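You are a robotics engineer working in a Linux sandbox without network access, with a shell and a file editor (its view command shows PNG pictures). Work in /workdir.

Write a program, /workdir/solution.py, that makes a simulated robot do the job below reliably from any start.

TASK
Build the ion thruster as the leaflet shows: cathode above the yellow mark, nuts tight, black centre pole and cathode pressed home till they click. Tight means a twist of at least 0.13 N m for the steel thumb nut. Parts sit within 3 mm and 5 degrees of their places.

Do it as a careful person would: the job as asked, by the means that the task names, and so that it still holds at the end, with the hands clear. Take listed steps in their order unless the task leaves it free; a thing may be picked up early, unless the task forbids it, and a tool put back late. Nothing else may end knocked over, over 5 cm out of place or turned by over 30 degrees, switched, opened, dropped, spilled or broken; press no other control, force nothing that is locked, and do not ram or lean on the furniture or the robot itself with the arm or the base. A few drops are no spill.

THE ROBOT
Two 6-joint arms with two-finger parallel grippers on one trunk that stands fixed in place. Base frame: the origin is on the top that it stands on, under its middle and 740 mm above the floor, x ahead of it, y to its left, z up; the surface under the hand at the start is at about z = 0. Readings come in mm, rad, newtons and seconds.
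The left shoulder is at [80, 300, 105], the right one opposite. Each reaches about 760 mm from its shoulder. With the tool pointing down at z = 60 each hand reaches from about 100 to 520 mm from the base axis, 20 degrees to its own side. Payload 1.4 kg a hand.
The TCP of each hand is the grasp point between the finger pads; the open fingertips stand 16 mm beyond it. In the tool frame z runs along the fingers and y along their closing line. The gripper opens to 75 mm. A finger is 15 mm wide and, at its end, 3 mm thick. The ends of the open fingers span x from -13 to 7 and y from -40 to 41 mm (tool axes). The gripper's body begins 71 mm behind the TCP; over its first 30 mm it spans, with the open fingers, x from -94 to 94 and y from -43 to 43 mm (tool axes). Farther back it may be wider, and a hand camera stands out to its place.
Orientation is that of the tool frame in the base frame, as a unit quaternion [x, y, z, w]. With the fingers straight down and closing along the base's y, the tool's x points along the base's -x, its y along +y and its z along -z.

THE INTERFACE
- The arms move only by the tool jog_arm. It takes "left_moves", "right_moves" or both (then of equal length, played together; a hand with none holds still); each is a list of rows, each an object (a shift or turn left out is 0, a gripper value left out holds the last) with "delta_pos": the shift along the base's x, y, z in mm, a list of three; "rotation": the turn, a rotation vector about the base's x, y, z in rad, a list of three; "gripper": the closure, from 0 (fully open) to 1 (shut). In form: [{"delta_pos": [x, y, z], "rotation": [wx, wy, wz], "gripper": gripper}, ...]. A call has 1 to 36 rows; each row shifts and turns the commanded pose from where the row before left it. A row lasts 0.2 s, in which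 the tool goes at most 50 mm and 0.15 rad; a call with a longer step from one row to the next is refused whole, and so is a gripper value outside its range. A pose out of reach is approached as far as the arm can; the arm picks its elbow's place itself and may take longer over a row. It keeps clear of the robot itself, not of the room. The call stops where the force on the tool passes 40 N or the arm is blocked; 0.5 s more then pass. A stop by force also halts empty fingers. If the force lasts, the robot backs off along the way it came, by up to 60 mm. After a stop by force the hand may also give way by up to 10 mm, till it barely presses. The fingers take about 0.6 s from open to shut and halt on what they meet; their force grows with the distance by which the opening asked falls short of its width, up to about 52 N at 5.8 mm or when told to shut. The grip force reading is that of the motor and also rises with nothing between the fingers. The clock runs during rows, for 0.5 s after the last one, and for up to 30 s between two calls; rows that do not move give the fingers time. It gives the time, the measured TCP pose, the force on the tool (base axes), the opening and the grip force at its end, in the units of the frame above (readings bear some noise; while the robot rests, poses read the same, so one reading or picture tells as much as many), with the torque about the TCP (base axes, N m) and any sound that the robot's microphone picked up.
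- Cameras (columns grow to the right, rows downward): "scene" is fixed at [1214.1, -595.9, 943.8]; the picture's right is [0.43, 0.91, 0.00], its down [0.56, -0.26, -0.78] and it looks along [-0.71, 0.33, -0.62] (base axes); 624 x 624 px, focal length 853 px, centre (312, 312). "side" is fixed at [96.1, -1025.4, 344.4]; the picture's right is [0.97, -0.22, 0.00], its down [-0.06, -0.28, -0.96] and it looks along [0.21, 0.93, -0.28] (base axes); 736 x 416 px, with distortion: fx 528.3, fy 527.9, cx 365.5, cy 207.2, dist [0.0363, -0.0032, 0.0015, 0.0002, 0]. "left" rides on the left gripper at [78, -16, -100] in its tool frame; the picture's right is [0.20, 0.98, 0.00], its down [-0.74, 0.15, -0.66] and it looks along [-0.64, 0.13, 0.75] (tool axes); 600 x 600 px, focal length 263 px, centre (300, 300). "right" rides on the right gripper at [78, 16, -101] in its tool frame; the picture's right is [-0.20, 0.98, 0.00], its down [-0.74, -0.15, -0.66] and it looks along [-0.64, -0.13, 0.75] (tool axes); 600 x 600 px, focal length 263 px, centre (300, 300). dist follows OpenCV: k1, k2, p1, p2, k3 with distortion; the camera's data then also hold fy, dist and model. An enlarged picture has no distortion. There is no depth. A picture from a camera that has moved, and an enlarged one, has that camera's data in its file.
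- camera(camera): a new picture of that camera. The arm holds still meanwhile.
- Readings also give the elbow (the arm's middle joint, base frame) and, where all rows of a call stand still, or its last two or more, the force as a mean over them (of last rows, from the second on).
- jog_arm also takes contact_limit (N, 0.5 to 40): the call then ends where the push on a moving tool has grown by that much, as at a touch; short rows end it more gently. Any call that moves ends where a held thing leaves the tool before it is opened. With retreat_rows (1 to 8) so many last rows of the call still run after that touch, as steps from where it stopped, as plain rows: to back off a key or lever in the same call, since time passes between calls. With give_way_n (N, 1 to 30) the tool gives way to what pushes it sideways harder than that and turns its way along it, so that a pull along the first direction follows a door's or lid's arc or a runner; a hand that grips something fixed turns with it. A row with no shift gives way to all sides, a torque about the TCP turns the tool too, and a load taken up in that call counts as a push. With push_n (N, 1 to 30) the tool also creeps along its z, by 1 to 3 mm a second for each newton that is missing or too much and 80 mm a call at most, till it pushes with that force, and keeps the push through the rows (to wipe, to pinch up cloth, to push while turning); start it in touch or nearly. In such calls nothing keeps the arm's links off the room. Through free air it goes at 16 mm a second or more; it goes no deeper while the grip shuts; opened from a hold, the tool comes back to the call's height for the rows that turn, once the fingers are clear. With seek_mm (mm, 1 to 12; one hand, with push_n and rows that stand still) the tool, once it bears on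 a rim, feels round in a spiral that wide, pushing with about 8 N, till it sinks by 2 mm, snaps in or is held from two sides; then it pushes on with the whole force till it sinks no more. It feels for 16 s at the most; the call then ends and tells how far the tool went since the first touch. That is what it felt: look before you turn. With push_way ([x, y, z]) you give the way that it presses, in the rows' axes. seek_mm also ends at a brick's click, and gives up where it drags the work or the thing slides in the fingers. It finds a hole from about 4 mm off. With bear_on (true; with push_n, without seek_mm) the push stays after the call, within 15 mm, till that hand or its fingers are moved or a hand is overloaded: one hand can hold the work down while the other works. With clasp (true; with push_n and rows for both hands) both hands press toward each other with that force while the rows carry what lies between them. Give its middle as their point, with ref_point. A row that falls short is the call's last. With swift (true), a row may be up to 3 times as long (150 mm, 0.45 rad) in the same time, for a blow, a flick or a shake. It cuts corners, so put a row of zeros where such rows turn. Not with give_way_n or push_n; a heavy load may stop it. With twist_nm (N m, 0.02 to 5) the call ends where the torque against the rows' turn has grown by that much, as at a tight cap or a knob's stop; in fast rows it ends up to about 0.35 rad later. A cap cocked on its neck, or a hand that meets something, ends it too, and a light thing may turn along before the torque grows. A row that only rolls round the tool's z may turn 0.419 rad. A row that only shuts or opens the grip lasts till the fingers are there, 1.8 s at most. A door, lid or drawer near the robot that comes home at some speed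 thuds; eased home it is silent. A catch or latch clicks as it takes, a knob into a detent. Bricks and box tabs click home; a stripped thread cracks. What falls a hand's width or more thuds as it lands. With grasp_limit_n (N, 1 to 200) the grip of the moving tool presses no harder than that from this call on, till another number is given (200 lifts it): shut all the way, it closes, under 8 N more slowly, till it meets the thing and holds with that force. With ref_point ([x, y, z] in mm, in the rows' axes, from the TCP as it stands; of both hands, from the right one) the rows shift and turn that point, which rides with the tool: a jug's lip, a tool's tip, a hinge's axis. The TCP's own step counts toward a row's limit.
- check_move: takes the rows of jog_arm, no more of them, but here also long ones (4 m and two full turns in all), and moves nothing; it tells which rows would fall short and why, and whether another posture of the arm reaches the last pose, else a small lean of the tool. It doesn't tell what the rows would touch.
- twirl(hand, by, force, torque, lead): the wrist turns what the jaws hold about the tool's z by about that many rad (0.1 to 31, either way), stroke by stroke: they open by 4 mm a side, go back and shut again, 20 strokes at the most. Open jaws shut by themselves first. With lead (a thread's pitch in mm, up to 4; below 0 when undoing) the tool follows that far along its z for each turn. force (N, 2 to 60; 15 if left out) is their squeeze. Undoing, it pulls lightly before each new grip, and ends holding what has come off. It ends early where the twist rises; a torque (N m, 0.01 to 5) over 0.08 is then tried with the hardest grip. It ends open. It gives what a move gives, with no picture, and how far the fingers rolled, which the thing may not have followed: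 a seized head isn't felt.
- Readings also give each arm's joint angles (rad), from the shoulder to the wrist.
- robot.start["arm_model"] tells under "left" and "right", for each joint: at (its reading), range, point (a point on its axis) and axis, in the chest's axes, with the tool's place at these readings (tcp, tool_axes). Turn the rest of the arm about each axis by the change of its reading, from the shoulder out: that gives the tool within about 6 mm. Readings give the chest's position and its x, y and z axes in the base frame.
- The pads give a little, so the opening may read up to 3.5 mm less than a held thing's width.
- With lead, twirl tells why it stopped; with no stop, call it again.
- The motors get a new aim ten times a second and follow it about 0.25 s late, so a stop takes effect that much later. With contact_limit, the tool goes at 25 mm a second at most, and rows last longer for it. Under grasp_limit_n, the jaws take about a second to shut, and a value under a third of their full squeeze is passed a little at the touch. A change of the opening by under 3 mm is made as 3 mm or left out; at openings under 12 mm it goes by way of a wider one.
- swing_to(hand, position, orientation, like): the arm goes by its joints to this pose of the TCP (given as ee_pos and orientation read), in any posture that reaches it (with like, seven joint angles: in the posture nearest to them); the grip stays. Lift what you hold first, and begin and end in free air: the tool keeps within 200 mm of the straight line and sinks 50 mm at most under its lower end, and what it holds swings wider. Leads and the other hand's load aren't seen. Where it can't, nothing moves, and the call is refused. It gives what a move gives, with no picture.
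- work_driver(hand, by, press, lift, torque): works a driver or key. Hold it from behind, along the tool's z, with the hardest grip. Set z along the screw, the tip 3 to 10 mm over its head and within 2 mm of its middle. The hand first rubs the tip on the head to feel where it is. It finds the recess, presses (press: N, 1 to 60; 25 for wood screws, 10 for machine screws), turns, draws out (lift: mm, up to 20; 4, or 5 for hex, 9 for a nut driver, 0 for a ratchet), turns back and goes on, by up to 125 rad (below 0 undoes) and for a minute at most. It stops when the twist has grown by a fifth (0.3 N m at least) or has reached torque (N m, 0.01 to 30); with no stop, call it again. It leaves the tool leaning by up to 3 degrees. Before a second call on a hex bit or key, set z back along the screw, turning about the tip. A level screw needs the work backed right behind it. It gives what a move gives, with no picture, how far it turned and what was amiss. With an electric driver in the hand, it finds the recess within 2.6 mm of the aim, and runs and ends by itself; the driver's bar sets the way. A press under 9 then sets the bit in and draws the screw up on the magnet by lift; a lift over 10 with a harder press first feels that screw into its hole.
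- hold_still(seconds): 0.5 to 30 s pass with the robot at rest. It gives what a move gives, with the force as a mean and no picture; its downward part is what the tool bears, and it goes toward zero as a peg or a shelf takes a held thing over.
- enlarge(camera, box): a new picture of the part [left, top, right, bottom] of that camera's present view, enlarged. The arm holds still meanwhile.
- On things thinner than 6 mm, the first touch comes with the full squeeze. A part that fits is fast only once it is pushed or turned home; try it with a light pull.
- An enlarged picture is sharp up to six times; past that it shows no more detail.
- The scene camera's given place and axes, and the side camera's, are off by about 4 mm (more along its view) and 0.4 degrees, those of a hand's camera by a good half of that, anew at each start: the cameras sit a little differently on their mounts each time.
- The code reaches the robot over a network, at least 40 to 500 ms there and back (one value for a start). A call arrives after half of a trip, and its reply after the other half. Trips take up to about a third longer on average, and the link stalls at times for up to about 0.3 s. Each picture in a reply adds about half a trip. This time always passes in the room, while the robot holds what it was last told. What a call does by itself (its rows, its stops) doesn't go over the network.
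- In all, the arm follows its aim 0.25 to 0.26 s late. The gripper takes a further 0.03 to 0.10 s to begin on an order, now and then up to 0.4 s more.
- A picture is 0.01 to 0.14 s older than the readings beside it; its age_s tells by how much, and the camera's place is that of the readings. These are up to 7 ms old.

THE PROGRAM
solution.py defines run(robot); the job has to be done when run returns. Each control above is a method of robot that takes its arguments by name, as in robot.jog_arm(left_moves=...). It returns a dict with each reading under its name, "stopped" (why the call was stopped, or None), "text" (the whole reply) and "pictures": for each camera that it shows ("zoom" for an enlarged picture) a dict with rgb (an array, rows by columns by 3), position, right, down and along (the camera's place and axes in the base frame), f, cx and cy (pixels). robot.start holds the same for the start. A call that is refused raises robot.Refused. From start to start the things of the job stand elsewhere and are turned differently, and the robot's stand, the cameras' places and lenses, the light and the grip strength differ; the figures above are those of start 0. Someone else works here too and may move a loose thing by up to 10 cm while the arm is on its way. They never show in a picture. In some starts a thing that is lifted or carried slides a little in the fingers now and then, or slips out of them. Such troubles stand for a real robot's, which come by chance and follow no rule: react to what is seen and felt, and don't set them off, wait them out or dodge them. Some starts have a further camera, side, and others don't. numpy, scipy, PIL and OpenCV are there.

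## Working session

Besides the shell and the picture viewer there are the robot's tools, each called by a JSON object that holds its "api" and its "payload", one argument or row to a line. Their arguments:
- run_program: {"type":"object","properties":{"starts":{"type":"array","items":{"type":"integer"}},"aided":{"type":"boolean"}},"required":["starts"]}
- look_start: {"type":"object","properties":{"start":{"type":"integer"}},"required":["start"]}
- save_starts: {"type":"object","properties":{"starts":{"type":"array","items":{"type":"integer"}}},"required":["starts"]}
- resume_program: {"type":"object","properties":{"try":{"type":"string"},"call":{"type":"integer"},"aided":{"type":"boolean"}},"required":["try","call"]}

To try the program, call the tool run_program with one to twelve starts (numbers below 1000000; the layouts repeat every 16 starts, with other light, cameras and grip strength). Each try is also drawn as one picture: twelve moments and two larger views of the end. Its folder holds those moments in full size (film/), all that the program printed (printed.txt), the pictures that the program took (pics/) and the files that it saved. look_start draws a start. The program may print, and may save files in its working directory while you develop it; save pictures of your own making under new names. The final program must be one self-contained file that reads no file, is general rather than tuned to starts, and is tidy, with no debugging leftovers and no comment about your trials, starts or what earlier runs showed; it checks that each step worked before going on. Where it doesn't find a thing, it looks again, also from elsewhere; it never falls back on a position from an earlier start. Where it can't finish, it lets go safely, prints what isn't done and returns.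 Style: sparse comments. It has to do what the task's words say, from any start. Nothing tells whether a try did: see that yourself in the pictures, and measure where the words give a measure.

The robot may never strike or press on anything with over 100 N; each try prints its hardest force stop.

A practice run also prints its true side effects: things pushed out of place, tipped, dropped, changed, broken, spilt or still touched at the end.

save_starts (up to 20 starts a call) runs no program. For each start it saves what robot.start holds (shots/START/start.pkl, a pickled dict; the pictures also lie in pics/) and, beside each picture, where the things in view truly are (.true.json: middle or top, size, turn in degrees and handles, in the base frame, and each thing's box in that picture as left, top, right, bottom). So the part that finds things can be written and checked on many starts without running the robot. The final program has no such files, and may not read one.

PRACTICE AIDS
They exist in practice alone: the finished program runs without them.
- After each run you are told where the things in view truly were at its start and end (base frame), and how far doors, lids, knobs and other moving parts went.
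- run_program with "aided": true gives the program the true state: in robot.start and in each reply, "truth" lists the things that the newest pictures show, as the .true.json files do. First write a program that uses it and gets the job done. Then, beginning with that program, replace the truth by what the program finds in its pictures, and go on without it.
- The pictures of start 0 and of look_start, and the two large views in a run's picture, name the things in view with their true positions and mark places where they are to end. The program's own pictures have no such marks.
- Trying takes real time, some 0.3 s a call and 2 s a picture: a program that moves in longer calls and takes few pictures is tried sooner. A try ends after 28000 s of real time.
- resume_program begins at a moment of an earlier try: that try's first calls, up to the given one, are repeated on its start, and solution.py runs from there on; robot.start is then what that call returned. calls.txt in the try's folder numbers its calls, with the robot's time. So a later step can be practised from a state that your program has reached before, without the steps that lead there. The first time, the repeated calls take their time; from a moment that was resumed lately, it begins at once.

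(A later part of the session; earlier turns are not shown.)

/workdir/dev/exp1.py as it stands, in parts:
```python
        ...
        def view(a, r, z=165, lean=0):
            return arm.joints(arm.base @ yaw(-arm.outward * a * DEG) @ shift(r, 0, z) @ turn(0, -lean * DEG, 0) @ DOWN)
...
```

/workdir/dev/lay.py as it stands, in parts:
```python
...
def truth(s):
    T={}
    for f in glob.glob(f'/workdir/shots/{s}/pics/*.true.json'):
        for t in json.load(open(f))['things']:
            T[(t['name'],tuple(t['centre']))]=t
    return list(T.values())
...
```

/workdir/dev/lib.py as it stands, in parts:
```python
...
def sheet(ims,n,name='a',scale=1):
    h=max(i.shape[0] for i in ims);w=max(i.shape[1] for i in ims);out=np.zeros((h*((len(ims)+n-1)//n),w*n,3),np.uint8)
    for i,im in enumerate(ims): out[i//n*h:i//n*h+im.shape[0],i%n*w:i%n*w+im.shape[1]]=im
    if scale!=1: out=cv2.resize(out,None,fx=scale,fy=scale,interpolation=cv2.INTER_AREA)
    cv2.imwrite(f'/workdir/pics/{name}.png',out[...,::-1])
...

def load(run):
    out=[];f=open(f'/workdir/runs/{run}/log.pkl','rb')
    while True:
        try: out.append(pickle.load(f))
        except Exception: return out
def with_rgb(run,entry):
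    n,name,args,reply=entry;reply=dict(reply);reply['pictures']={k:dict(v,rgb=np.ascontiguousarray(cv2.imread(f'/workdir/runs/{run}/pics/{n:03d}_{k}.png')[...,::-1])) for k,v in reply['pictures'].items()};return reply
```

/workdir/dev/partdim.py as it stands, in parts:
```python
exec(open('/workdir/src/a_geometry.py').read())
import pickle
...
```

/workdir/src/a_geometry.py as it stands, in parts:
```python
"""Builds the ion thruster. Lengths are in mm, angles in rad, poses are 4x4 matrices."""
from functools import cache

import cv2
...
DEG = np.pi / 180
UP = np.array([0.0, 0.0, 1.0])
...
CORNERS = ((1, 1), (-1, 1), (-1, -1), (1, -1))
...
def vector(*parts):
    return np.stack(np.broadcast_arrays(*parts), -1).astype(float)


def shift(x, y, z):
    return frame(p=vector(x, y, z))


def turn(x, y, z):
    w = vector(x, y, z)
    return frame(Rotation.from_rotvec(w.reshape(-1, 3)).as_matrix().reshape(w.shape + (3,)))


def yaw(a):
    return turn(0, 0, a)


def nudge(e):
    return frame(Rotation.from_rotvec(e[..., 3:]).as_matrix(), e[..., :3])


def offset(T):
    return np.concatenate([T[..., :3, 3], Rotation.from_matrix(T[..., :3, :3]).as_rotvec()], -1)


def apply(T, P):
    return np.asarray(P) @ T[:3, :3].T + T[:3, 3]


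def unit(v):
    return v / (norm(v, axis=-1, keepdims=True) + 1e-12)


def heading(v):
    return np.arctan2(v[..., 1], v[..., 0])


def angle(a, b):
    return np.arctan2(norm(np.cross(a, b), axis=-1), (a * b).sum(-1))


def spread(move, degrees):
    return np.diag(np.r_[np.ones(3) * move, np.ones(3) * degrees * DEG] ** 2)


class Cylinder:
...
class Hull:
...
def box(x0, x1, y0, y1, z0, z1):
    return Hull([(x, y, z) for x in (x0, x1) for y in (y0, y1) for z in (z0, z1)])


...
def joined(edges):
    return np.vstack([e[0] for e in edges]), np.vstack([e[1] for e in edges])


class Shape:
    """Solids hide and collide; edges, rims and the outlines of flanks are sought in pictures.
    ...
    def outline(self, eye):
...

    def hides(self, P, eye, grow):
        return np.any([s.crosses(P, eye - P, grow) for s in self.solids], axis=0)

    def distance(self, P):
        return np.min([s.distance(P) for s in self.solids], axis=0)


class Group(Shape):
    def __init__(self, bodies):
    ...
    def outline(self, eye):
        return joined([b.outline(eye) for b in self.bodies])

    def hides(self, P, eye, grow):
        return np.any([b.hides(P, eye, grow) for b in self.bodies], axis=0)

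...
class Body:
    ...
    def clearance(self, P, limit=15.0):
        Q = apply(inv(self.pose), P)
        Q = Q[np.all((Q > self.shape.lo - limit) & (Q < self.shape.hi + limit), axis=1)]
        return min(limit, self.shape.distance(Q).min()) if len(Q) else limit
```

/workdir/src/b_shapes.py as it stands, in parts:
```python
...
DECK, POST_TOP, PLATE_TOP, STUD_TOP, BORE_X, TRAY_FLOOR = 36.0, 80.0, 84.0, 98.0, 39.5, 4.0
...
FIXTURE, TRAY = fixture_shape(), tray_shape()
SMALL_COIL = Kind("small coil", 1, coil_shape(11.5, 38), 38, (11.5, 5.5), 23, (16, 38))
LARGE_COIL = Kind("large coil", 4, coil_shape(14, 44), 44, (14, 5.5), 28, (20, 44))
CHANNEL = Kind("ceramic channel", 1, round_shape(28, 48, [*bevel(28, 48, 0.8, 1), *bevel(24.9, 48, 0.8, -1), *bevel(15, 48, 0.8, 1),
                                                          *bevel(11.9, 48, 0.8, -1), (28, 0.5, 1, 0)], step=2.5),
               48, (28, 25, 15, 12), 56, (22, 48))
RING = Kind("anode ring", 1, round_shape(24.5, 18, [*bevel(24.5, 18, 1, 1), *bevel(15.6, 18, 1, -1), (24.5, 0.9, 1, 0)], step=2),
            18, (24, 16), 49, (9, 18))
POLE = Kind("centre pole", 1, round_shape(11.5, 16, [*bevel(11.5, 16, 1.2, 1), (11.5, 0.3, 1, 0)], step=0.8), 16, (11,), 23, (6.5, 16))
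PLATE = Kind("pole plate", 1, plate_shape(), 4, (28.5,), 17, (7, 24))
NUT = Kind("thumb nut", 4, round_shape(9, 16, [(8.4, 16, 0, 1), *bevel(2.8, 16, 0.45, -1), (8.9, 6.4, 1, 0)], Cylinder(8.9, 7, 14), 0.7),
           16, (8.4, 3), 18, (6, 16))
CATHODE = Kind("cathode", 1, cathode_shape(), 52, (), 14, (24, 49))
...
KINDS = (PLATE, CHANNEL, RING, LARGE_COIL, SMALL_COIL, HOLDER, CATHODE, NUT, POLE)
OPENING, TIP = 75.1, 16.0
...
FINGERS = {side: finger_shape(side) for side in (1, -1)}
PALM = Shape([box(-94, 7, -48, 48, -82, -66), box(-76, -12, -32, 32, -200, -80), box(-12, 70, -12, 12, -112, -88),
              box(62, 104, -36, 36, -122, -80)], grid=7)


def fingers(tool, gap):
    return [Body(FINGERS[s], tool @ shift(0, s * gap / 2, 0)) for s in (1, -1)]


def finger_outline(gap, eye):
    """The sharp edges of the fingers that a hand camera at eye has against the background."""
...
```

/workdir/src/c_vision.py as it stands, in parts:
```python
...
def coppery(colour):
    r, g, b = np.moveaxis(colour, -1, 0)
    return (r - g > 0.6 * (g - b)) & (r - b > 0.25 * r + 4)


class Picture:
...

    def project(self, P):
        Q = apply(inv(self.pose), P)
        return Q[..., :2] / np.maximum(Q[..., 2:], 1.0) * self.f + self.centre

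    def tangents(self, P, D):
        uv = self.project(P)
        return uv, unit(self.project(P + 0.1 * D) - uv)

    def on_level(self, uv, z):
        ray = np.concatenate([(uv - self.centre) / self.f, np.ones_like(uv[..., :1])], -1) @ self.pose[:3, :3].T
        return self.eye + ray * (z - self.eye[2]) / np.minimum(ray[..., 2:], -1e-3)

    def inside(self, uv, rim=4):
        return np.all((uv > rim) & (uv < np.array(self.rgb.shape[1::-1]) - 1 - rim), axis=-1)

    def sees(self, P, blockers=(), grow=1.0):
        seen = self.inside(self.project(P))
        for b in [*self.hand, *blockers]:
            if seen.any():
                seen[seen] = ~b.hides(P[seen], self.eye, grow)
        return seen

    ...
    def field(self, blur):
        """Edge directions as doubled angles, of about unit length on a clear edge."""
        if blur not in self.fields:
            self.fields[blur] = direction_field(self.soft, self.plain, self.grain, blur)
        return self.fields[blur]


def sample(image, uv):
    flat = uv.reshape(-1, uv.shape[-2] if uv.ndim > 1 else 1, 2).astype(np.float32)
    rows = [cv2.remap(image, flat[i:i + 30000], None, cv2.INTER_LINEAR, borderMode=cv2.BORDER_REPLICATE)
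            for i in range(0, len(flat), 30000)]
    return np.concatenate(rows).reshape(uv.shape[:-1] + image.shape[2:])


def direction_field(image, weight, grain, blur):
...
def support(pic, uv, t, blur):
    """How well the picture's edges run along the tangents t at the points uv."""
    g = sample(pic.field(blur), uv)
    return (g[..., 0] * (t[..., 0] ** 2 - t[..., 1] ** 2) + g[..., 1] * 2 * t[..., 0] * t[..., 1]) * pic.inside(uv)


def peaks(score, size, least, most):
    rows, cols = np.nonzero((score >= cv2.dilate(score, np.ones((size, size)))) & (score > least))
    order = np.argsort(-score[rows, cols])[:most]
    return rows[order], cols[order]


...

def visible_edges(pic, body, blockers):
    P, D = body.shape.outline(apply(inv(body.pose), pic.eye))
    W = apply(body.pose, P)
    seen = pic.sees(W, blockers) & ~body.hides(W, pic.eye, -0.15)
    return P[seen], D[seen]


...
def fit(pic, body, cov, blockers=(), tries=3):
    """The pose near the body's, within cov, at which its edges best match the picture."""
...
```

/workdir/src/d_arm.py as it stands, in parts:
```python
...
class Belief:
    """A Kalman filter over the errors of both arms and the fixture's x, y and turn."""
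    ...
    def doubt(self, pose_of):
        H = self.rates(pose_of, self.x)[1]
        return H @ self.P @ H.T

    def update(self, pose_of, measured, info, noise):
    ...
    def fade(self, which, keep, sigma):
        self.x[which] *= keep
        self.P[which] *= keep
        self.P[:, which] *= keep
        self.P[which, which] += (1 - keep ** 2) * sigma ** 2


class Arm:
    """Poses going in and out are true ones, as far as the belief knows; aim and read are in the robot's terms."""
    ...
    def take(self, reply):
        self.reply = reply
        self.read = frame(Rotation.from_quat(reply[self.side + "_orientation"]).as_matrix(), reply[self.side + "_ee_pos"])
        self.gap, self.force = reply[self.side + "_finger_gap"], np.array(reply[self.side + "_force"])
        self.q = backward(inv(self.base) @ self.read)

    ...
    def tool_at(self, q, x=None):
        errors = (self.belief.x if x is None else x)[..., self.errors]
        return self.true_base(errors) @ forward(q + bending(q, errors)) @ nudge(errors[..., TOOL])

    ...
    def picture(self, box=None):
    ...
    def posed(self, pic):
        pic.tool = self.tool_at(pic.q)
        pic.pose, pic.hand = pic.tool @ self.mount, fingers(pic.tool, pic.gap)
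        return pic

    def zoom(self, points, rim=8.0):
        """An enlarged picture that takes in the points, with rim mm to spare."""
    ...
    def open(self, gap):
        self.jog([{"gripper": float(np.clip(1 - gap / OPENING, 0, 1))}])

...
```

View /workdir/pics/a.png

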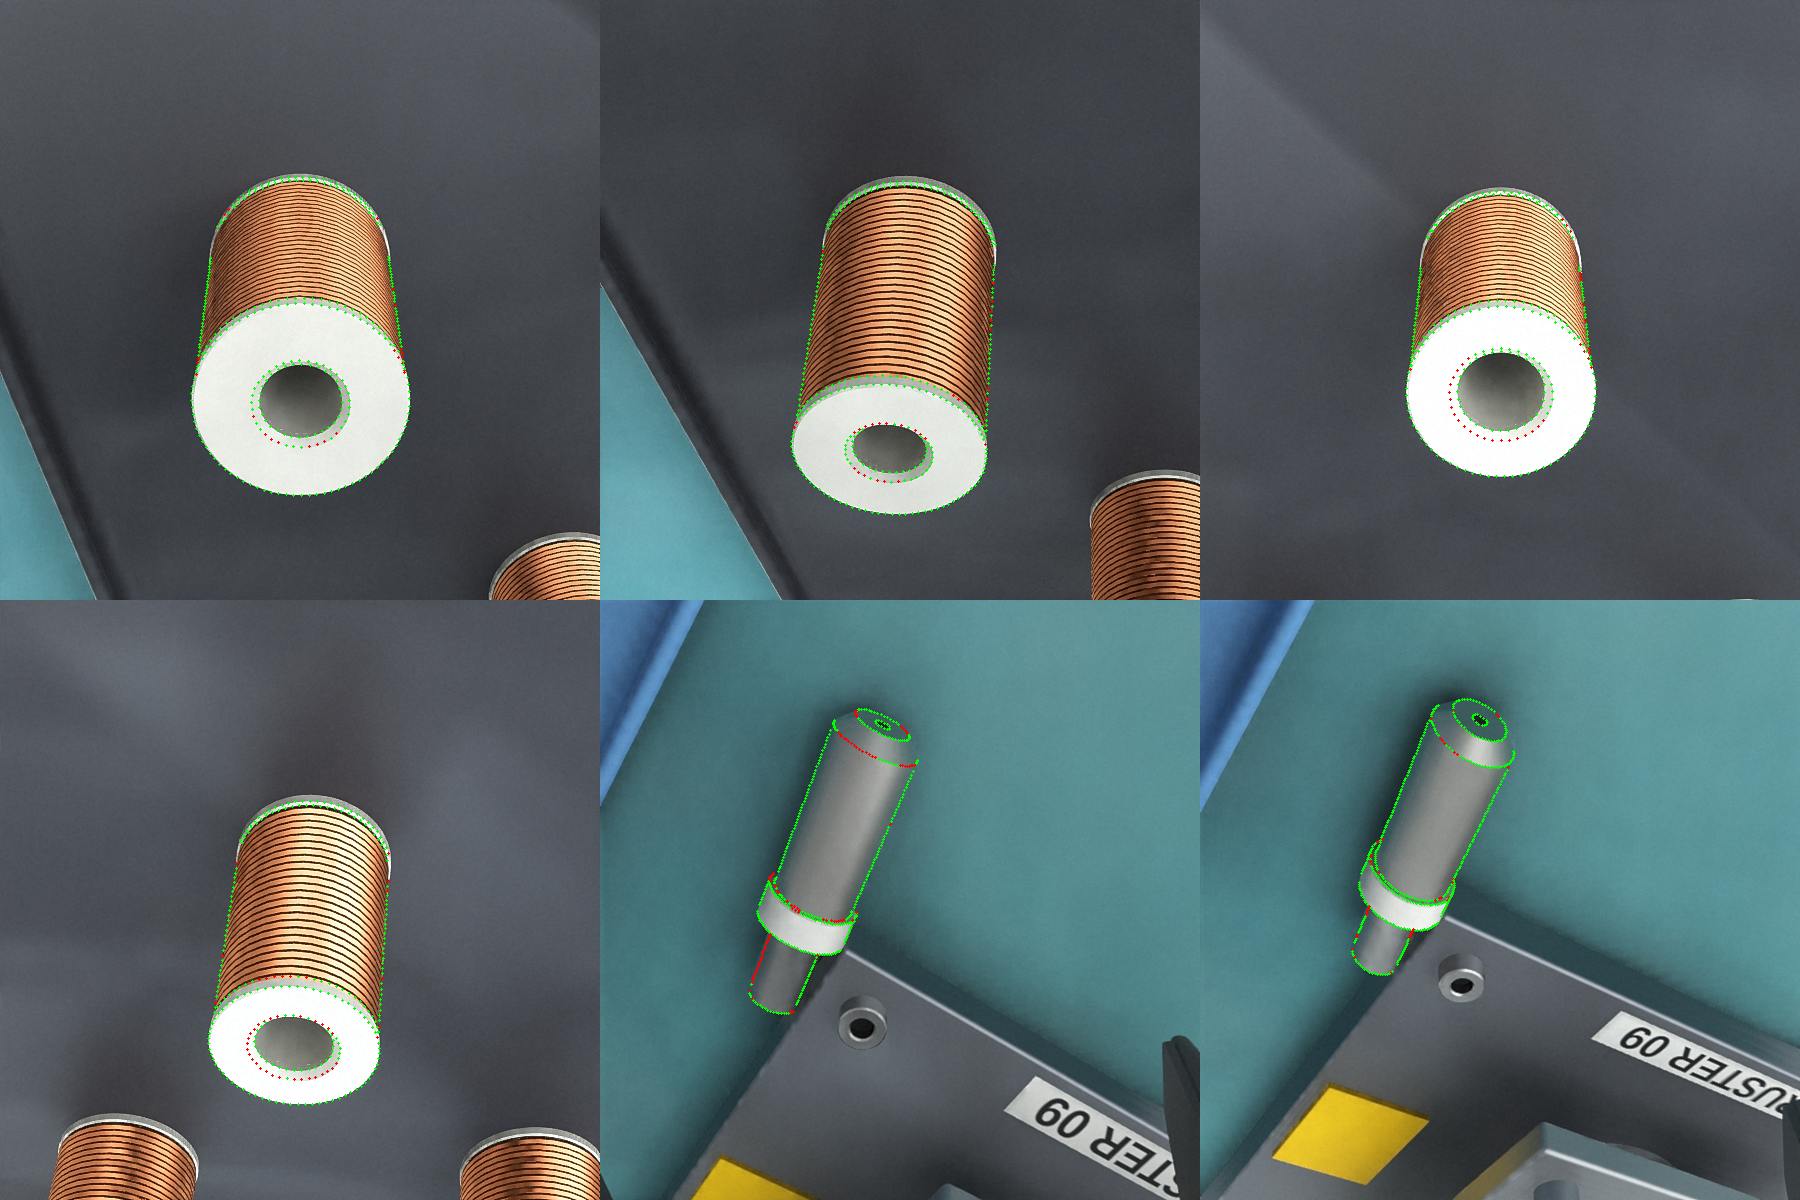

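```bash
cd /workdir; ls runs/008_start1/pics | grep png | tr '\n' ' '; ls runs/008_start0/pics | grep png | tr '\n' ' '; cat runs/008_start1/calls.txt | head -12; du -sh runs/008_start1
```

```text
000_left.png 000_right.png 000_scene.png 000_side.png 003_zoom.png 005_zoom.png 009_right.png 012_right.png 014_right.png 016_right.png 019_right.png 021_right.png 026_zoom.png 028_zoom.png 032_left.png 034_left.png 037_left.png 039_left.png 041_left.png 044_left.png 000_left.png 000_right.png 000_scene.png 000_side.png 003_zoom.png 006_zoom.png 009_right.png 012_right.png 014_right.png 016_right.png 019_right.png 021_right.png 026_zoom.png 028_zoom.png 032_left.png 035_left.png 037_left.png 039_left.png 042_left.png 044_left.png 1 3.0 s jog_arm
2 3.8 s jog_arm
3 3.9 s enlarge
4 4.9 s jog_arm
5 5.0 s enlarge
6 6.1 s jog_arm
7 7.6 s jog_arm
8 7.7 s camera
9 10.2 s jog_arm
10 10.2 s camera
11 12.3 s jog_arm
12 12.5 s camera
13M	runs/008_start1
```

```bash
cd /workdir/dev; python - <<'E'
s=open('lib.py').read();s=s[:s.index('def load(run)')]
s+='''def load(run):
    out=[];f=open(f'/workdir/runs/{run}/log.pkl','rb')
    while True:
        try: out.append(pickle.load(f))
        except Exception: break
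    files=sorted((p for p in glob.glob(f'/workdir/runs/{run}/pics/*.png')),key=lambda p:int(p.split('/')[-1].split('_')[0]))
    rest=[p for p in files if not p.split('/')[-1].startswith('000_')]
    shots=[(k,v) for e in out[1:] for k,v in e[3]['pictures'].items()]
    for k,v in out[0][3]['pictures'].items(): v['file']=f'/workdir/runs/{run}/pics/000_{k}.png'
    if len(rest)!=len(shots): print('picture count differs',len(rest),len(shots))
    for (k,v),p in zip(shots[::-1],rest[::-1]): v['file']=p
    return out
def with_rgb(entry):
    reply=dict(entry[3]);reply['pictures']={k:dict(v,rgb=np.ascontiguousarray(cv2.imread(v['file'])[...,::-1])) for k,v in reply['pictures'].items()};return reply
def rgb(entry): return list(with_rgb(entry)['pictures'].values())[0]['rgb']
'''
open('lib.py','w').write(s)
E
python - <<'E'
from lib import *
ims=[]
for run in ('008_start1','008_start4'):
    L=load(run)
    for n in (5,10,12,14,16,33): ims.append(rgb(L[n]))
sheet(ims,4,scale=.8)
E
```

```text
(no output)
```

View /workdir/pics/a.png

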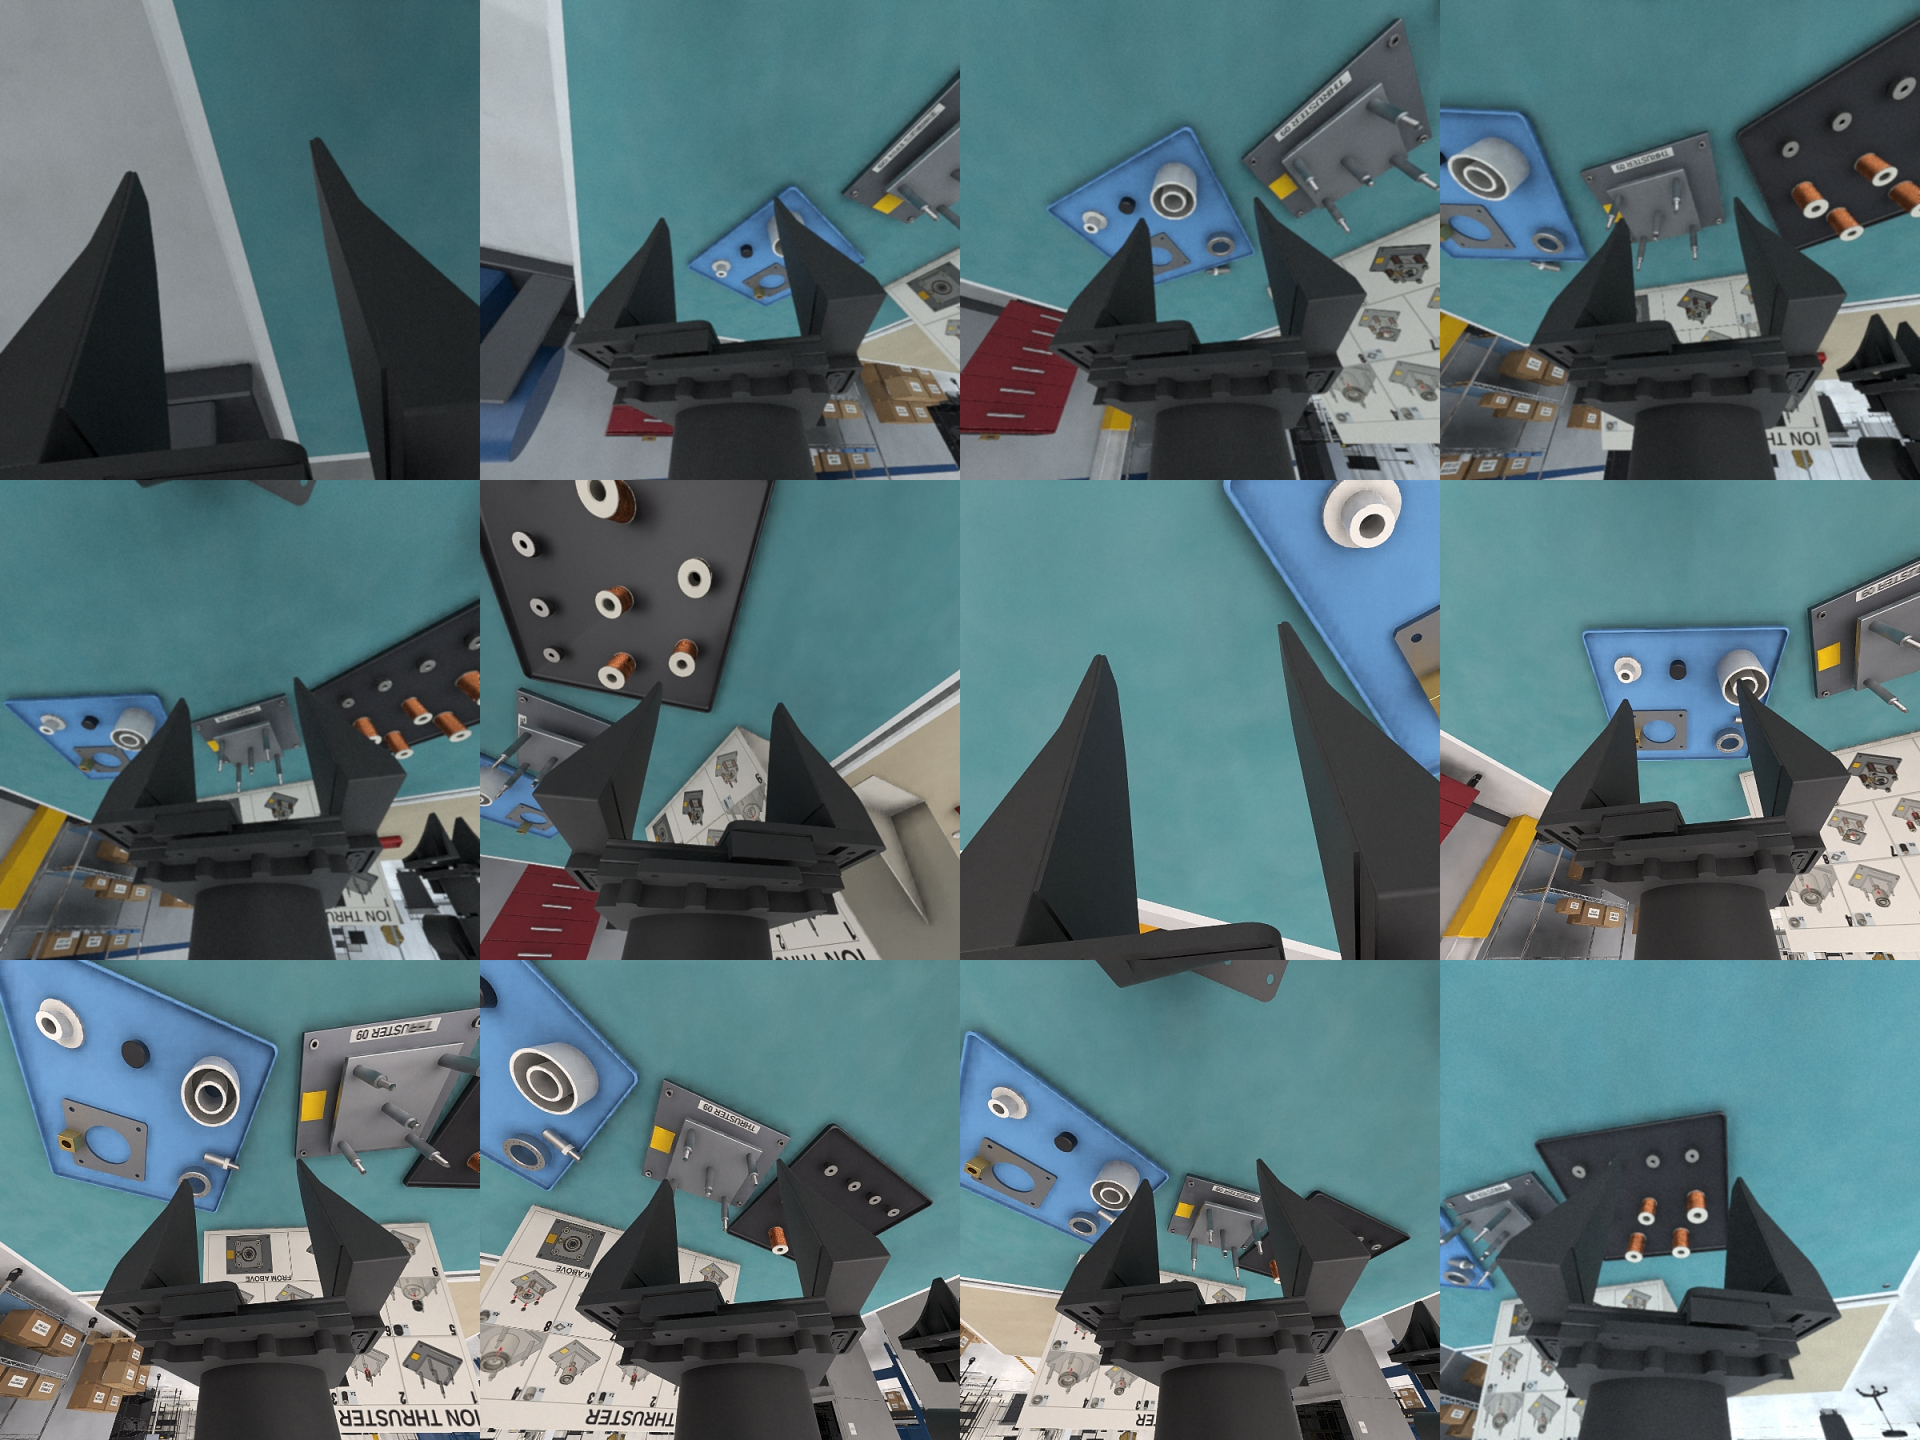

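```bash
cd /workdir/dev; python - <<'E'
from lay import *
for s in (6,12): print([t for t in truth(s) if 'leaf' in t['name']])
for s in range(16): print(s,[(t['centre'],t['size'],t['yaw'],t['tilt']) for t in truth(s) if 'hollow' in t['name']])
E
cd ..; python - <<'E'
s=open('src/b_shapes.py').read()
s=s.replace('''PALM = Shape([box(-94, 7, -48, 48, -82, -66), box(-76, -12, -32, 32, -200, -80), box(-12, 70, -12, 12, -112, -88),
              box(62, 104, -36, 36, -122, -80)], grid=7)
''','''PALM = Shape([box(-94, 7, -50, 50, -84, -60), box(-76, -12, -32, 32, -200, -80)], grid=7)
CAMERA = Shape([box(-12, 70, -12, 12, -112, -88), box(62, 104, -36, 36, -122, -80)], grid=7)
''')
s=s.replace('''def fingers(tool, gap):
    return [Body(FINGERS[s], tool @ shift(0, s * gap / 2, 0)) for s in (1, -1)]
''','''def gripper(tool, gap):
    return [Body(FINGERS[s], tool @ shift(0, s * gap / 2, 0)) for s in (1, -1)] + [Body(PALM, tool)]
''')
open('src/b_shapes.py','w').write(s)
s=open('src/d_arm.py').read()
s=s.replace('fingers(pic.tool, pic.gap)','gripper(pic.tool, pic.gap)')
open('src/d_arm.py','w').write(s)
E
cat > src/e_finding.py <<'E'
# ---------------------------------------------------------------- finding things

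class Part(Body):
    def __init__(self, kind, pose):
        super().__init__(kind.shape, pose)
        self.kind, self.score, self.range = kind, 0.0, np.inf

    @property
    def upright(self):
        return self.pose[2, 2] > 0.9


def tints(colour):
    """Red and blue against green, and the brightness."""
    r, g, b = np.moveaxis(colour + 4.0, -1, 0)
    return r / g, b / g, g


def yellowish(colour):
    red, blue, light = tints(colour)
    return (blue < 0.68) & (red > 0.85) & ~coppery(colour) & (light > 30)


def fixture_guesses(pic):
    """Poses of the fixture around the picture's yellow patches; the camera's tilt may be far off."""
    P, D = (a[::3] for a in joined(FIXTURE.edges[:4]))
    turns = yaw(np.arange(0, 360, 5) * DEG) @ shift(-69, 0, -10)
    points, ways = (np.einsum("kij,nj->kni", turns[:, :3], np.c_[a, np.full(len(a), w)]) for a, w in ((P, 1), (D, 0)))
    _, _, stats, centres = cv2.connectedComponentsWithStats(yellowish(pic.soft).astype(np.uint8))
    pose, guesses = pic.pose, []
    for area, centre in zip(stats[1:, 4], centres[1:]):
        spot = pic.on_level(centre, 10)
        patch = pic.project(spot + np.array([(14.5 * i, 14.5 * j, 0) for i, j in CORNERS]))
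        if norm(spot - pic.eye) > 800 or not 0.2 < area / (cv2.contourArea(patch.astype(np.float32)) + 1) < 2.5:
            continue
        for roll, pitch in product(np.arange(-6, 7, 3) * DEG, np.arange(-8, 9, 2) * DEG):
            pic.pose = pic.tool @ turn(roll, pitch, 0) @ inv(pic.tool) @ pose
            spot = pic.on_level(centre, 10)
            score = support(pic, *pic.tangents(points + spot, ways), 4).mean(1)
            guesses.append((score.max(), pose @ inv(pic.pose) @ shift(*spot) @ turns[score.argmax()]))
        pic.pose = pose
    return [T for _, T in sorted(guesses, key=lambda g: -g[0])[:6]]


class Plan:
    """A picture as seen from straight above, true to scale at one height."""

    def __init__(self, pic, level, size=640):
        self.corner = np.r_[pic.on_level(pic.centre * [1, 0.6], level)[:2].clip(pic.eye[:2] - 200, pic.eye[:2] + 200) - size / 2, level]
        self.pic, self.level = pic, level
        uv = pic.project(self.corner + vector(*np.meshgrid(np.arange(size), np.arange(size)), 0))
        self.shown = sample(pic.free, uv) * pic.inside(uv)
        self.colour = sample(pic.soft, uv)
        self.field = direction_field(self.colour, sample(pic.plain, uv) * self.shown, pic.grain, 2)

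    def place(self, rows, cols, level):
        return self.pic.on_level(self.pic.project(self.corner + vector(cols, rows, 0)), level)

    def circles(self, radii, level, most):
        """Centres of the best matches to concentric circles."""
        scale = (self.pic.eye[2] - self.level) / (self.pic.eye[2] - level)
        n = int(max(radii) * scale) + 4
        x, y = np.meshgrid(np.arange(-n, n + 1), np.arange(-n, n + 1))
        band = sum(np.exp(-0.5 * (np.hypot(x, y) - r * scale) ** 2) / r ** 0.5 for r in radii)
        band /= band.sum()
        a = 2 * np.arctan2(y, x)
        score = -sum(cv2.filter2D(self.field[..., i], -1, band * f(a)) for i, f in enumerate((np.cos, np.sin)))
        return self.place(*peaks(score, 9, 0.1, most), level)


def brass_heading(pic, spot):
    turns = np.arange(0, 360, 4) * DEG
    block = vector(*np.meshgrid(np.arange(32, 48, 3), np.arange(-9, 10, 3)), 24).reshape(-1, 3)
    share = yellowish(pic.colours(spot + np.einsum("kij,nj->kni", yaw(turns)[:, :3, :3], block))).mean(1)
    return np.angle(share ** 4 @ np.exp(1j * turns)) if share.max() > 0.3 else None


def looks_right(pic, part, blockers):
    """Whether the colours on the part's near side and top suit its kind."""
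    kind, eye = part.kind, apply(inv(part.pose), pic.eye)

    def colours(r, heights, around=np.linspace(-1, 1, 9)):
        a, z = np.meshgrid(heading(eye) + around, heights)
        P = apply(part.pose, vector(r * np.cos(a), r * np.sin(a), z).reshape(-1, 3))
        return pic.colours(P[pic.sees(P, blockers)])

    def grey(c):
        red, blue, _ = tints(c)
        return len(c) > 2 and np.mean((red > 0.74) & (red < 1.25) & (blue < 1.32) & (blue > 0.7)) > 0.55

    def light(c):
        return np.median(c[:, 1]) if len(c) else np.nan

    whole = np.arange(16) * np.pi / 8
    if kind is CATHODE:
        return grey(colours(8, [18, 20], np.linspace(-0.6, 0.6, 5))) and not coppery(colours(7, [28, 36, 44])).any()
    if kind is PLATE:
        return grey(colours(36, [4], whole))
    r = kind.width / 2
    side = colours(r, kind.height * np.array([0.3, 0.5, 0.7]))
    copper = len(side) > 2 and coppery(side).mean() > 0.4
    steep = angle(eye - [0, 0, kind.height], UP) < 12 * DEG
    if (kind in (LARGE_COIL, SMALL_COIL)) != copper and not steep:
        return False
    top = colours(r - (1.5 if kind is CHANNEL else 3.2), [kind.height], whole)
    if kind is POLE:
        return light(top) < 0.62 * light(colours(r + 8, [0], whole)) and light(colours(2, [16], whole)) < 1.3 * light(top) + 8
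    if kind is NUT:
        return grey(top) and light(colours(1, [16], whole)) < 0.85 * light(top)
    return kind is RING or grey(top)


def standing_guesses(pic, plans, kind, floor):
    top = TRAY_FLOOR + kind.height
    level = 46 if top > 35 else 16
    if level not in plans:
        plans[level] = Plan(pic, level)
    for spot in plans[level].circles(kind.circles, top, 3 * kind.count + 5):
        spot = pic.on_level(pic.project(spot), floor(spot) + kind.height) - kind.height * UP
        a = brass_heading(pic, spot) if kind is PLATE else 0.0
        if a is not None:
            yield shift(*spot) @ yaw(a)


def lying_guesses(pic, plans, floor):
    """Poses of the cathode around white patches of the size of its collar."""
    if 16 not in plans:
        plans[16] = Plan(pic, 16)
    plan = plans[16]
    white = plan.colour.min(2)
    spots = plan.place(*peaks((cv2.GaussianBlur(white, (0, 0), 2.5) - cv2.GaussianBlur(white, (0, 0), 7)) * plan.shown, 11, 5, 60), 15)
    guesses = []
    for spot in spots:
        spot = pic.on_level(pic.project(spot), floor(spot) + 13) - 5 * UP
        poses = shift(*spot) @ yaw(np.arange(0, 360, 10) * DEG) @ turn(0, 92 * DEG, 0) @ shift(0, 0, -19)
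        edges = [Body(CATHODE.shape, T).outline(pic.eye) for T in poses]
        scores = [support(pic, *pic.tangents(P[::3], D[::3]), 2).mean() for P, D in edges]
        guesses += [(scores[i], poses[i]) for i in np.argsort(scores)[-2:]]
    return [T for _, T in sorted(guesses, key=lambda g: -g[0])[:16]]


class BenchMap:
    """What colour the bench top has where, summed over pictures."""
    CELL, CORNER, CELLS = 4.0, np.array([-100.0, -900.0, 4.0]), (400, 260)

    def __init__(self):
        self.spots = self.CORNER + self.CELL * vector(*np.meshgrid(*map(np.arange, self.CELLS[::-1])), 0)
        self.votes = {name: np.zeros(self.CELLS) for name in ("green", "blue", "black", "white")}

    def add(self, pic):
        uv = pic.project(self.spots)
        weight = sample(pic.free, uv) * pic.inside(uv) * (300 / norm(self.spots - pic.eye, axis=-1)) ** 3
        red, blue, light = tints(sample(pic.soft, uv))
        green = (red < 0.8) & (blue > 0.8) & (blue < 1.24)
        if (green * weight).sum() > 100:
            usual = np.average(light, weights=green * weight)
            masks = green, (red < 0.85) & (blue > 1.24), (red > 0.8) & (light < 0.7 * usual), (red > 0.85) & (light > usual)
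            for votes, mask in zip(self.votes.values(), masks):
                votes += mask * weight

    def rectangle(self, colour, width, depth, turns):
        """The pose of the rectangle that is most of that colour, with green along its sides."""
        total = sum(self.votes.values()) + 0.05
        mine, green = self.votes[colour] / total, self.votes["green"] / total
        n = int(np.hypot(width, depth) / 2 / self.CELL) + 5
        grid = self.CELL * vector(*np.meshgrid(np.arange(-n, n + 1), np.arange(-n, n + 1)), 0)
        best = (0.0, None)
        for a in turns:
            out = (np.abs(apply(yaw(-a), grid)[..., :2]) - [width / 2, depth / 2]).max(-1)
            kernel = np.clip(-out / self.CELL, -1, 1) * (out < 14) * np.where(out > -14, 1, 0.1)
            score = cv2.filter2D(mine - green, -1, kernel / np.abs(kernel).sum())
            best = max(best, (score.max(), shift(*self.spots.reshape(-1, 3)[score.argmax(), :2], 0) @ yaw(a)), key=lambda b: b[0])
        return best


E
python - <<'E'
s=open('/workdir/src/a_geometry.py').read()
s=s.replace('from functools import cache\n','from functools import cache, cached_property\nfrom itertools import product\n')
open('/workdir/src/a_geometry.py','w').write(s)
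s=open('/workdir/src/c_vision.py').read()
s=s.replace('''    def project(self, P):
''','''    @cached_property
    def free(self):
        """1 where the hand doesn't cover the view."""
        mask = np.ones(self.rgb.shape[:2], np.float32)
        for body in self.hand:
            for solid in body.shape.solids:
                P = apply(body.pose, solid.points(8.0))
                uv = self.project(P[apply(inv(self.pose), P)[:, 2] > 8])
                if len(uv):
                    cv2.fillConvexPoly(mask, cv2.convexHull(uv.round().astype(np.int32)), 0.0)
        return cv2.erode(mask, np.ones((5, 5)))

    def project(self, P):
''')
open('/workdir/src/c_vision.py','w').write(s)
E
```

```text
[{'name': 'leaflet', 'centre': [642.0, -216.0, 133.0], 'size': [420.0, 193.0, 265.0], 'yaw': -96.0, 'tilt': 0, 'foot_top_z': [0.0, 265.0], 'box': [0, 313, 52, 403]}]
[{'name': 'leaflet', 'centre': [653.0, -266.0, 133.0], 'size': [420.0, 193.0, 265.0], 'yaw': -89.0, 'tilt': 0, 'foot_top_z': [0.0, 265.0], 'box': [0, 328, 34, 364]}]
0 [([299.0, -542.0, 8.0], [16.0, 16.0, 52.0], -25.0, 92)]
1 [([622.0, -289.0, 12.0], [16.0, 16.0, 52.0], -14.0, 103)]
2 [([366.0, -653.0, 12.0], [16.0, 16.0, 52.0], 49.0, 92)]
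3 [([272.0, -137.0, 8.0], [16.0, 16.0, 52.0], -82.0, 92)]
4 [([426.0, -337.0, 15.0], [16.0, 16.0, 52.0], -116.0, 99)]
5 [([187.0, -77.0, 8.0], [16.0, 16.0, 52.0], 112.0, 92)]
6 [([143.0, -378.0, 8.0], [16.0, 16.0, 52.0], -8.0, 92)]
7 [([236.0, -218.0, 8.0], [16.0, 16.0, 52.0], -109.0, 92)]
8 [([177.0, -94.0, 8.0], [16.0, 16.0, 52.0], -168.0, 92)]
9 [([364.0, -158.0, 17.0], [16.0, 16.0, 52.0], 100.0, 85)]
10 [([225.0, -180.0, 8.0], [16.0, 16.0, 52.0], -116.0, 92)]
11 [([369.0, -501.0, 12.0], [16.0, 16.0, 52.0], 161.0, 92)]
12 [([211.0, -552.0, 12.0], [16.0, 16.0, 52.0], 121.0, 92)]
13 [([246.0, -179.0, 8.0], [16.0, 16.0, 52.0], 65.0, 92)]
14 [([203.0, -258.0, 8.0], [16.0, 16.0, 52.0], -170.0, 92)]
15 [([167.0, -394.0, 12.0], [16.0, 16.0, 52.0], -90.0, 92)]
```

```bash
cd /workdir; cat > src/f_world.py <<'E'
# ---------------------------------------------------------------- what is known of the room

NOISE = spread([0.15, 0.15, 0.2], 0.08)
STANDING = spread([3, 3, 0.6], [0.15, 0.15, 4])
LYING = spread([3, 3, 3], [7, 7, 1])
EASEL = Shape([Hull([(x, y, z) for x in (-215, 215) for y, z in ((-102, 0), (-102, 10), (-25, 270), (100, 270), (100, 0))])], grid=40)
MOUNTS = [Body(Shape([Cylinder(52, 0, 110), Cylinder(35, 0, 900)], grid=40), np.eye(4)),
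          *(Body(Shape([Cylinder(48, 0, 160), box(-38, 38, -102, 102, 0, 8)], grid=40), shift(60, y, 0)) for y in (300, -300))]


class World:
    def __init__(self):
        self.belief, self.map = Belief(), BenchMap()
        self.built, self.loose = [], []  # built parts are in the fixture's frame
        self.trays, self.easels, self.anchored = [], [], False

    def origin(self, x=None):
        x = self.belief.x if x is None else x
        return shift(x[..., -3], x[..., -2], 0) @ yaw(x[..., -1])

    def thruster(self, *without):
        return Body(Group([Body(FIXTURE, np.eye(4)), *(p for p in self.built if p not in without)]), self.origin())

    def things(self, *without):
        return [p for p in self.loose if p not in without] + [self.thruster(*without)] * self.anchored + self.easels

    def floor(self, spot):
        return TRAY_FLOOR * any(np.abs(apply(inv(t.pose), spot)[:2]).max() < 122 for t in self.trays)

    def blockers(self, arm, *without):
        load = [Body(arm.held.shape, arm.tool @ arm.hold)] if arm.held and arm.held not in without else []
        return self.things(*without) + load

    def measure(self, pic, body, pose_of, free, blockers, least):
        """Fits the body in the picture and learns from a good fit how the arm is off."""
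        arm = pic.arm

        def seen(x):
            return inv(arm.tool_at(pic.q, x) @ arm.mount) @ pose_of(x)

        found = fit(arm.posed(pic), body, 2 * (self.belief.doubt(seen) + free) + spread(1, 0.4), blockers)
        if found.score >= least:
            relative = inv(pic.pose) @ found.pose
            self.belief.update(seen, relative, found.info, free + NOISE)
            found.pose = arm.posed(pic).pose @ relative
        return found

    def sight_thruster(self, pic):
        others = [b for b in self.blockers(pic.arm) if not isinstance(b.shape, Group)]
        return self.measure(pic, self.thruster(), self.origin, 0, others, 0.5).score >= 0.5

    def find_thruster(self, pic):
        shape = self.thruster().shape
        fits = [fit(pic.arm.posed(pic), Body(shape, T), spread(5, 2.5)) for T in fixture_guesses(pic)]
        best = max(fits, key=lambda f: f.score * (f.count > 120), default=None)
        if not best or best.score < 0.55 or best.count <= 120:
            return False
        if not self.anchored:
            self.belief.fade(np.arange(-3, 0), 0, np.array([100, 100, 0.5]))
            self.belief.x[-3:] = *best.pose[:2, 3], heading(best.pose[:, 0])
        arm = pic.arm
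        self.belief.update(lambda x: inv(arm.tool_at(pic.q, x) @ arm.mount) @ self.origin(x), inv(pic.pose) @ best.pose, best.info,
                           spread(2, 0.5))
        self.anchored = True
        return self.sight_thruster(pic)

    def detect(self, pic, kinds=KINDS):
        """The loose parts that the picture shows."""
        plans, parts = {}, []
        fixed = [b for b in self.blockers(pic.arm) if b not in self.loose]
        for kind in kinds:
            guesses = lying_guesses(pic, plans, self.floor) if kind is CATHODE else standing_guesses(pic, plans, kind, self.floor)
            fresh = []
            for T in guesses:
                part = Part(kind, T)
                part.range = norm(part.middle - pic.eye)
                if part.range > 520 or any(b.clearance(part.points) < -3.5 for b in fixed + parts + MOUNTS):
                    continue
                found = fit(pic, part, LYING if kind is CATHODE else STANDING + spread([0, 0, 2], 0.5), fixed + parts, tries=1)
                part.pose, part.score = found.pose, found.score
                whole = len(visible_edges(pic, part, (), False)[0])
                if found.score > 0.3 and found.count > 0.6 * whole:
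                    part.ok = looks_right(pic, part, fixed + parts)
                    fresh.append(part)
            self.all += fresh
            for part in sorted(fresh, key=lambda p: -p.score):
                if part.ok and part.score > 0.6 and all(b.clearance(part.points) > -3.5 for b in parts):
                    parts.append(part)
        return parts


def calibrate(arm):
    """Finds where the hand camera really sits, from the fingers."""
    infos, pulls, cov = [inv(spread(3, 0.2))], [], spread(2, 0.2)
    for gap in (45, OPENING):
        arm.open(gap)
        outline = finger_outline(arm.gap, arm.mount[:3, 3])
        pic = arm.zoom(apply(arm.tool, outline.edges[0][0].tolist() + outline.outline(None)[0].tolist()), 4)
        pic.pose, pic.hand = arm.given_mount, []
        found = fit(pic, Body(outline, np.eye(4)), cov)
        if found.score > 0.6:
            infos.append(found.info)
            pulls.append(found.info @ offset(found.pose))
    if pulls:
        arm.mount = inv(nudge(np.linalg.solve(sum(infos), sum(pulls)))) @ arm.given_mount
    return bool(pulls)


E
python - <<'E'
s=open('/workdir/src/c_vision.py').read()
s=s.replace('''def visible_edges(pic, body, blockers):
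    P, D = body.shape.outline(apply(inv(body.pose), pic.eye))
    W = apply(body.pose, P)
    seen = pic.sees(W, blockers) & ~body.hides(W, pic.eye, -0.15)
''','''def visible_edges(pic, body, blockers, framed=True):
    P, D = body.shape.outline(apply(inv(body.pose), pic.eye))
    W = apply(body.pose, P)
    seen = (pic.sees(W, blockers) if framed else True) & ~body.hides(W, pic.eye, -0.15)
''')
open('/workdir/src/c_vision.py','w').write(s)
s=open('/workdir/src/a_geometry.py').read()
s=s.replace('''    def hides(self, P, eye, grow):
        back = inv(self.pose)
        return self.shape.hides(apply(back, P), apply(back, eye), grow)
''','''    def hides(self, P, eye, grow):
        way, middle = unit(P - eye), self.middle - eye
        hidden = middle @ middle - (way @ middle).clip(0) ** 2 < (self.shape.radius + 2) ** 2
        if hidden.any():
            back = inv(self.pose)
            hidden[hidden] = self.shape.hides(apply(back, P[hidden]), apply(back, eye), grow)
        return hidden
''')
s=s.replace("np.ones(3) * degrees * DEG","np.ones(3) * DEG * degrees")
open('/workdir/src/a_geometry.py','w').write(s)
E
cat > dev/surv.py <<'E'
from lib import *
import lay
class Fake:
    def __init__(s,L): s.L=L;s.start=with_rgb(L[0]);s.next=None
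    def camera(s,**k): return with_rgb(s.next)
    enlarge=camera
def pics_of(run):
    L=load(run);r=Fake(L);w=World();arms={s:Arm(r,s,w.belief) for s in ('right','left')};out=[];fing={}
    for e in L[1:]:
        if e[1]=='jog_arm': a=arms['left' if 'left_moves' in e[2] else 'right'];a.take(e[3])
        else:
            r.next=e;p=a.picture(e[2].get('box'));p.n=e[0]
            if e[1]=='enlarge': fing.setdefault(a.side,[]).append(p)
            else: out.append(p)
    for side,ps in fing.items():
        a=arms[side];infos=[inv(spread(3,.2))];pulls=[]
        for pic in ps:
            pic.pose,pic.hand=a.given_mount,[];f=fit(pic,Body(finger_outline(pic.gap,a.given_mount[:3,3]),np.eye(4)),spread(2,.2));infos.append(f.info);pulls.append(f.info@offset(f.pose))
            if V: print(side,round(f.score,2),offset(f.pose)*[1,1,1,57,57,57])
        a.mount=inv(nudge(np.linalg.solve(sum(infos),sum(pulls))))@a.given_mount
    return w,arms,out
V=False
if __name__=='__main__':
  V=True
  for run in sys.argv[1:]:
    w,arms,pics=pics_of('008_start'+run);t=time.time()
    for side in arms:
        ps=[p for p in pics if p.arm.side==side];ps=[ps[i] for i in (3,4,2,5,1)];known=False
        for p in ps:
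            if known: 
                f=w.measure(p,w.thruster(),w.origin,0,[],.5);print('  ',p.n,round(f.score,2),f.count,offset(inv(w.origin())@f.pose)*[1,1,1,57,57,57])
            else: known=w.find_thruster(p.arm.posed(p));print(p.n,known,w.belief.x[-3:]*[1,1,57.3])
        print(side,w.belief.x[arms[side].errors][:10]/DEG,w.belief.x[arms[side].errors][10:13])
    print(time.time()-t)
E
cd dev; python surv.py 1 4 7
```

```text
right 1.0 [-1.74 -2.51  4.19  0.2   0.09 -0.08]
right 0.97 [-1.9  -2.48  4.57  0.22  0.12  0.09]
left 0.98 [ 0.87  0.97 -6.04 -0.09  0.06 -0.08]
left 0.99 [ 0.64  0.95 -5.59 -0.19  0.07 -0.24]
14 False [0. 0. 0.]
16 True [ 394.85 -161.96  -54.76]
   12 0.79 651 [-0.03  0.01 -0.01 -0.01  0.11  0.04]
   18 0.7 585 [ 0.36  0.5  -0.38  0.3  -0.23 -0.16]
   10 0.78 329 [-0.01 -0.66  0.72  0.29  0.08  0.05]
right [ 0.08  1.05 -1.13 -3.25 -0.05 -5.44 -0.39 -0.24 -0.04  0.01] [-0.02 -0.12  1.63]
33 False [ 390.65 -138.68  -48.88]
35 False [ 390.65 -138.68  -48.88]
31 False [ 390.65 -138.68  -48.88]
37 False [ 390.65 -138.68  -48.88]
29 False [ 390.65 -138.68  -48.88]
left [0. 0. 0. 0. 0. 0. 0. 0. 0. 0.] [0. 0. 0.]
2.295503854751587
right 0.98 [-3.58 -0.51  5.09  0.1   0.23 -0.06]
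right 0.99 [-3.64 -0.5   5.27  0.14  0.25 -0.01]
left 0.99 [ 2.95 -0.14 -2.13 -0.37  0.08  0.19]
left 0.98 [ 2.92 -0.2  -1.96 -0.43  0.08  0.03]
14 True [ 371.18 -153.3   -95.1 ]
   16 0.85 553 [ 0.04 -0.22  0.18 -0.03  0.07  0.05]
   12 0.89 594 [ 0.25 -0.18  0.23 -0.4  -0.32 -0.03]
   18 0.83 596 [ 0.03 -0.11 -0.07 -0.1  -0.01 -0.06]
   10 0.91 346 [ 0.36 -0.23  0.4  -0.2  -0.16 -0.05]
right [-0.56  0.59  0.85 -0.8   0.11 -3.17 -0.01  0.33 -0.   -0.  ] [-0.01 -0.   -3.26]
33 False [ 373.45 -148.26  -92.52]
35 False [ 373.45 -148.26  -92.52]
31 False [ 373.45 -148.26  -92.52]
37 False [ 373.45 -148.26  -92.52]
29 False [ 373.45 -148.26  -92.52]
left [0. 0. 0. 0. 0. 0. 0. 0. 0. 0.] [0. 0. 0.]
1.2784476280212402
right 1.0 [-1.97 -1.57  2.64 -0.02  0.08  0.03]
right 0.99 [-1.99 -1.55  2.83  0.    0.1   0.07]
left 1.0 [-1.03 -1.26  1.2   0.07  0.05 -0.05]
left 0.98 [-1.05 -1.29  1.39  0.02  0.06 -0.16]
14 True [399.94 -61.9  -89.67]
   16 0.74 313 [-0.19  0.79 -0.57  0.23 -0.03 -0.17]
   12 0.9 319 [ 0.23 -0.08 -0.3  -0.24 -0.39  0.03]
   18 0.83 281 [-0.08  0.04 -0.21  0.02 -0.22 -0.09]
   10 0.83 115 [-0.   -0.21  0.12 -0.23  0.04 -0.11]
right [-0.05  0.77 -0.31  4.92  0.92 -2.27 -0.38  0.16  0.63  0.02] [ 0.04  0.05 -3.8 ]
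33 False [391.43 -54.92 -87.37]
35 False [391.43 -54.92 -87.37]
31 False [391.43 -54.92 -87.37]
37 False [391.43 -54.92 -87.37]
29 False [391.43 -54.92 -87.37]
left [-0. -0. -0. -0. -0. -0. -0. -0. -0. -0.] [-0. -0. -0.]
1.1167957782745361
```

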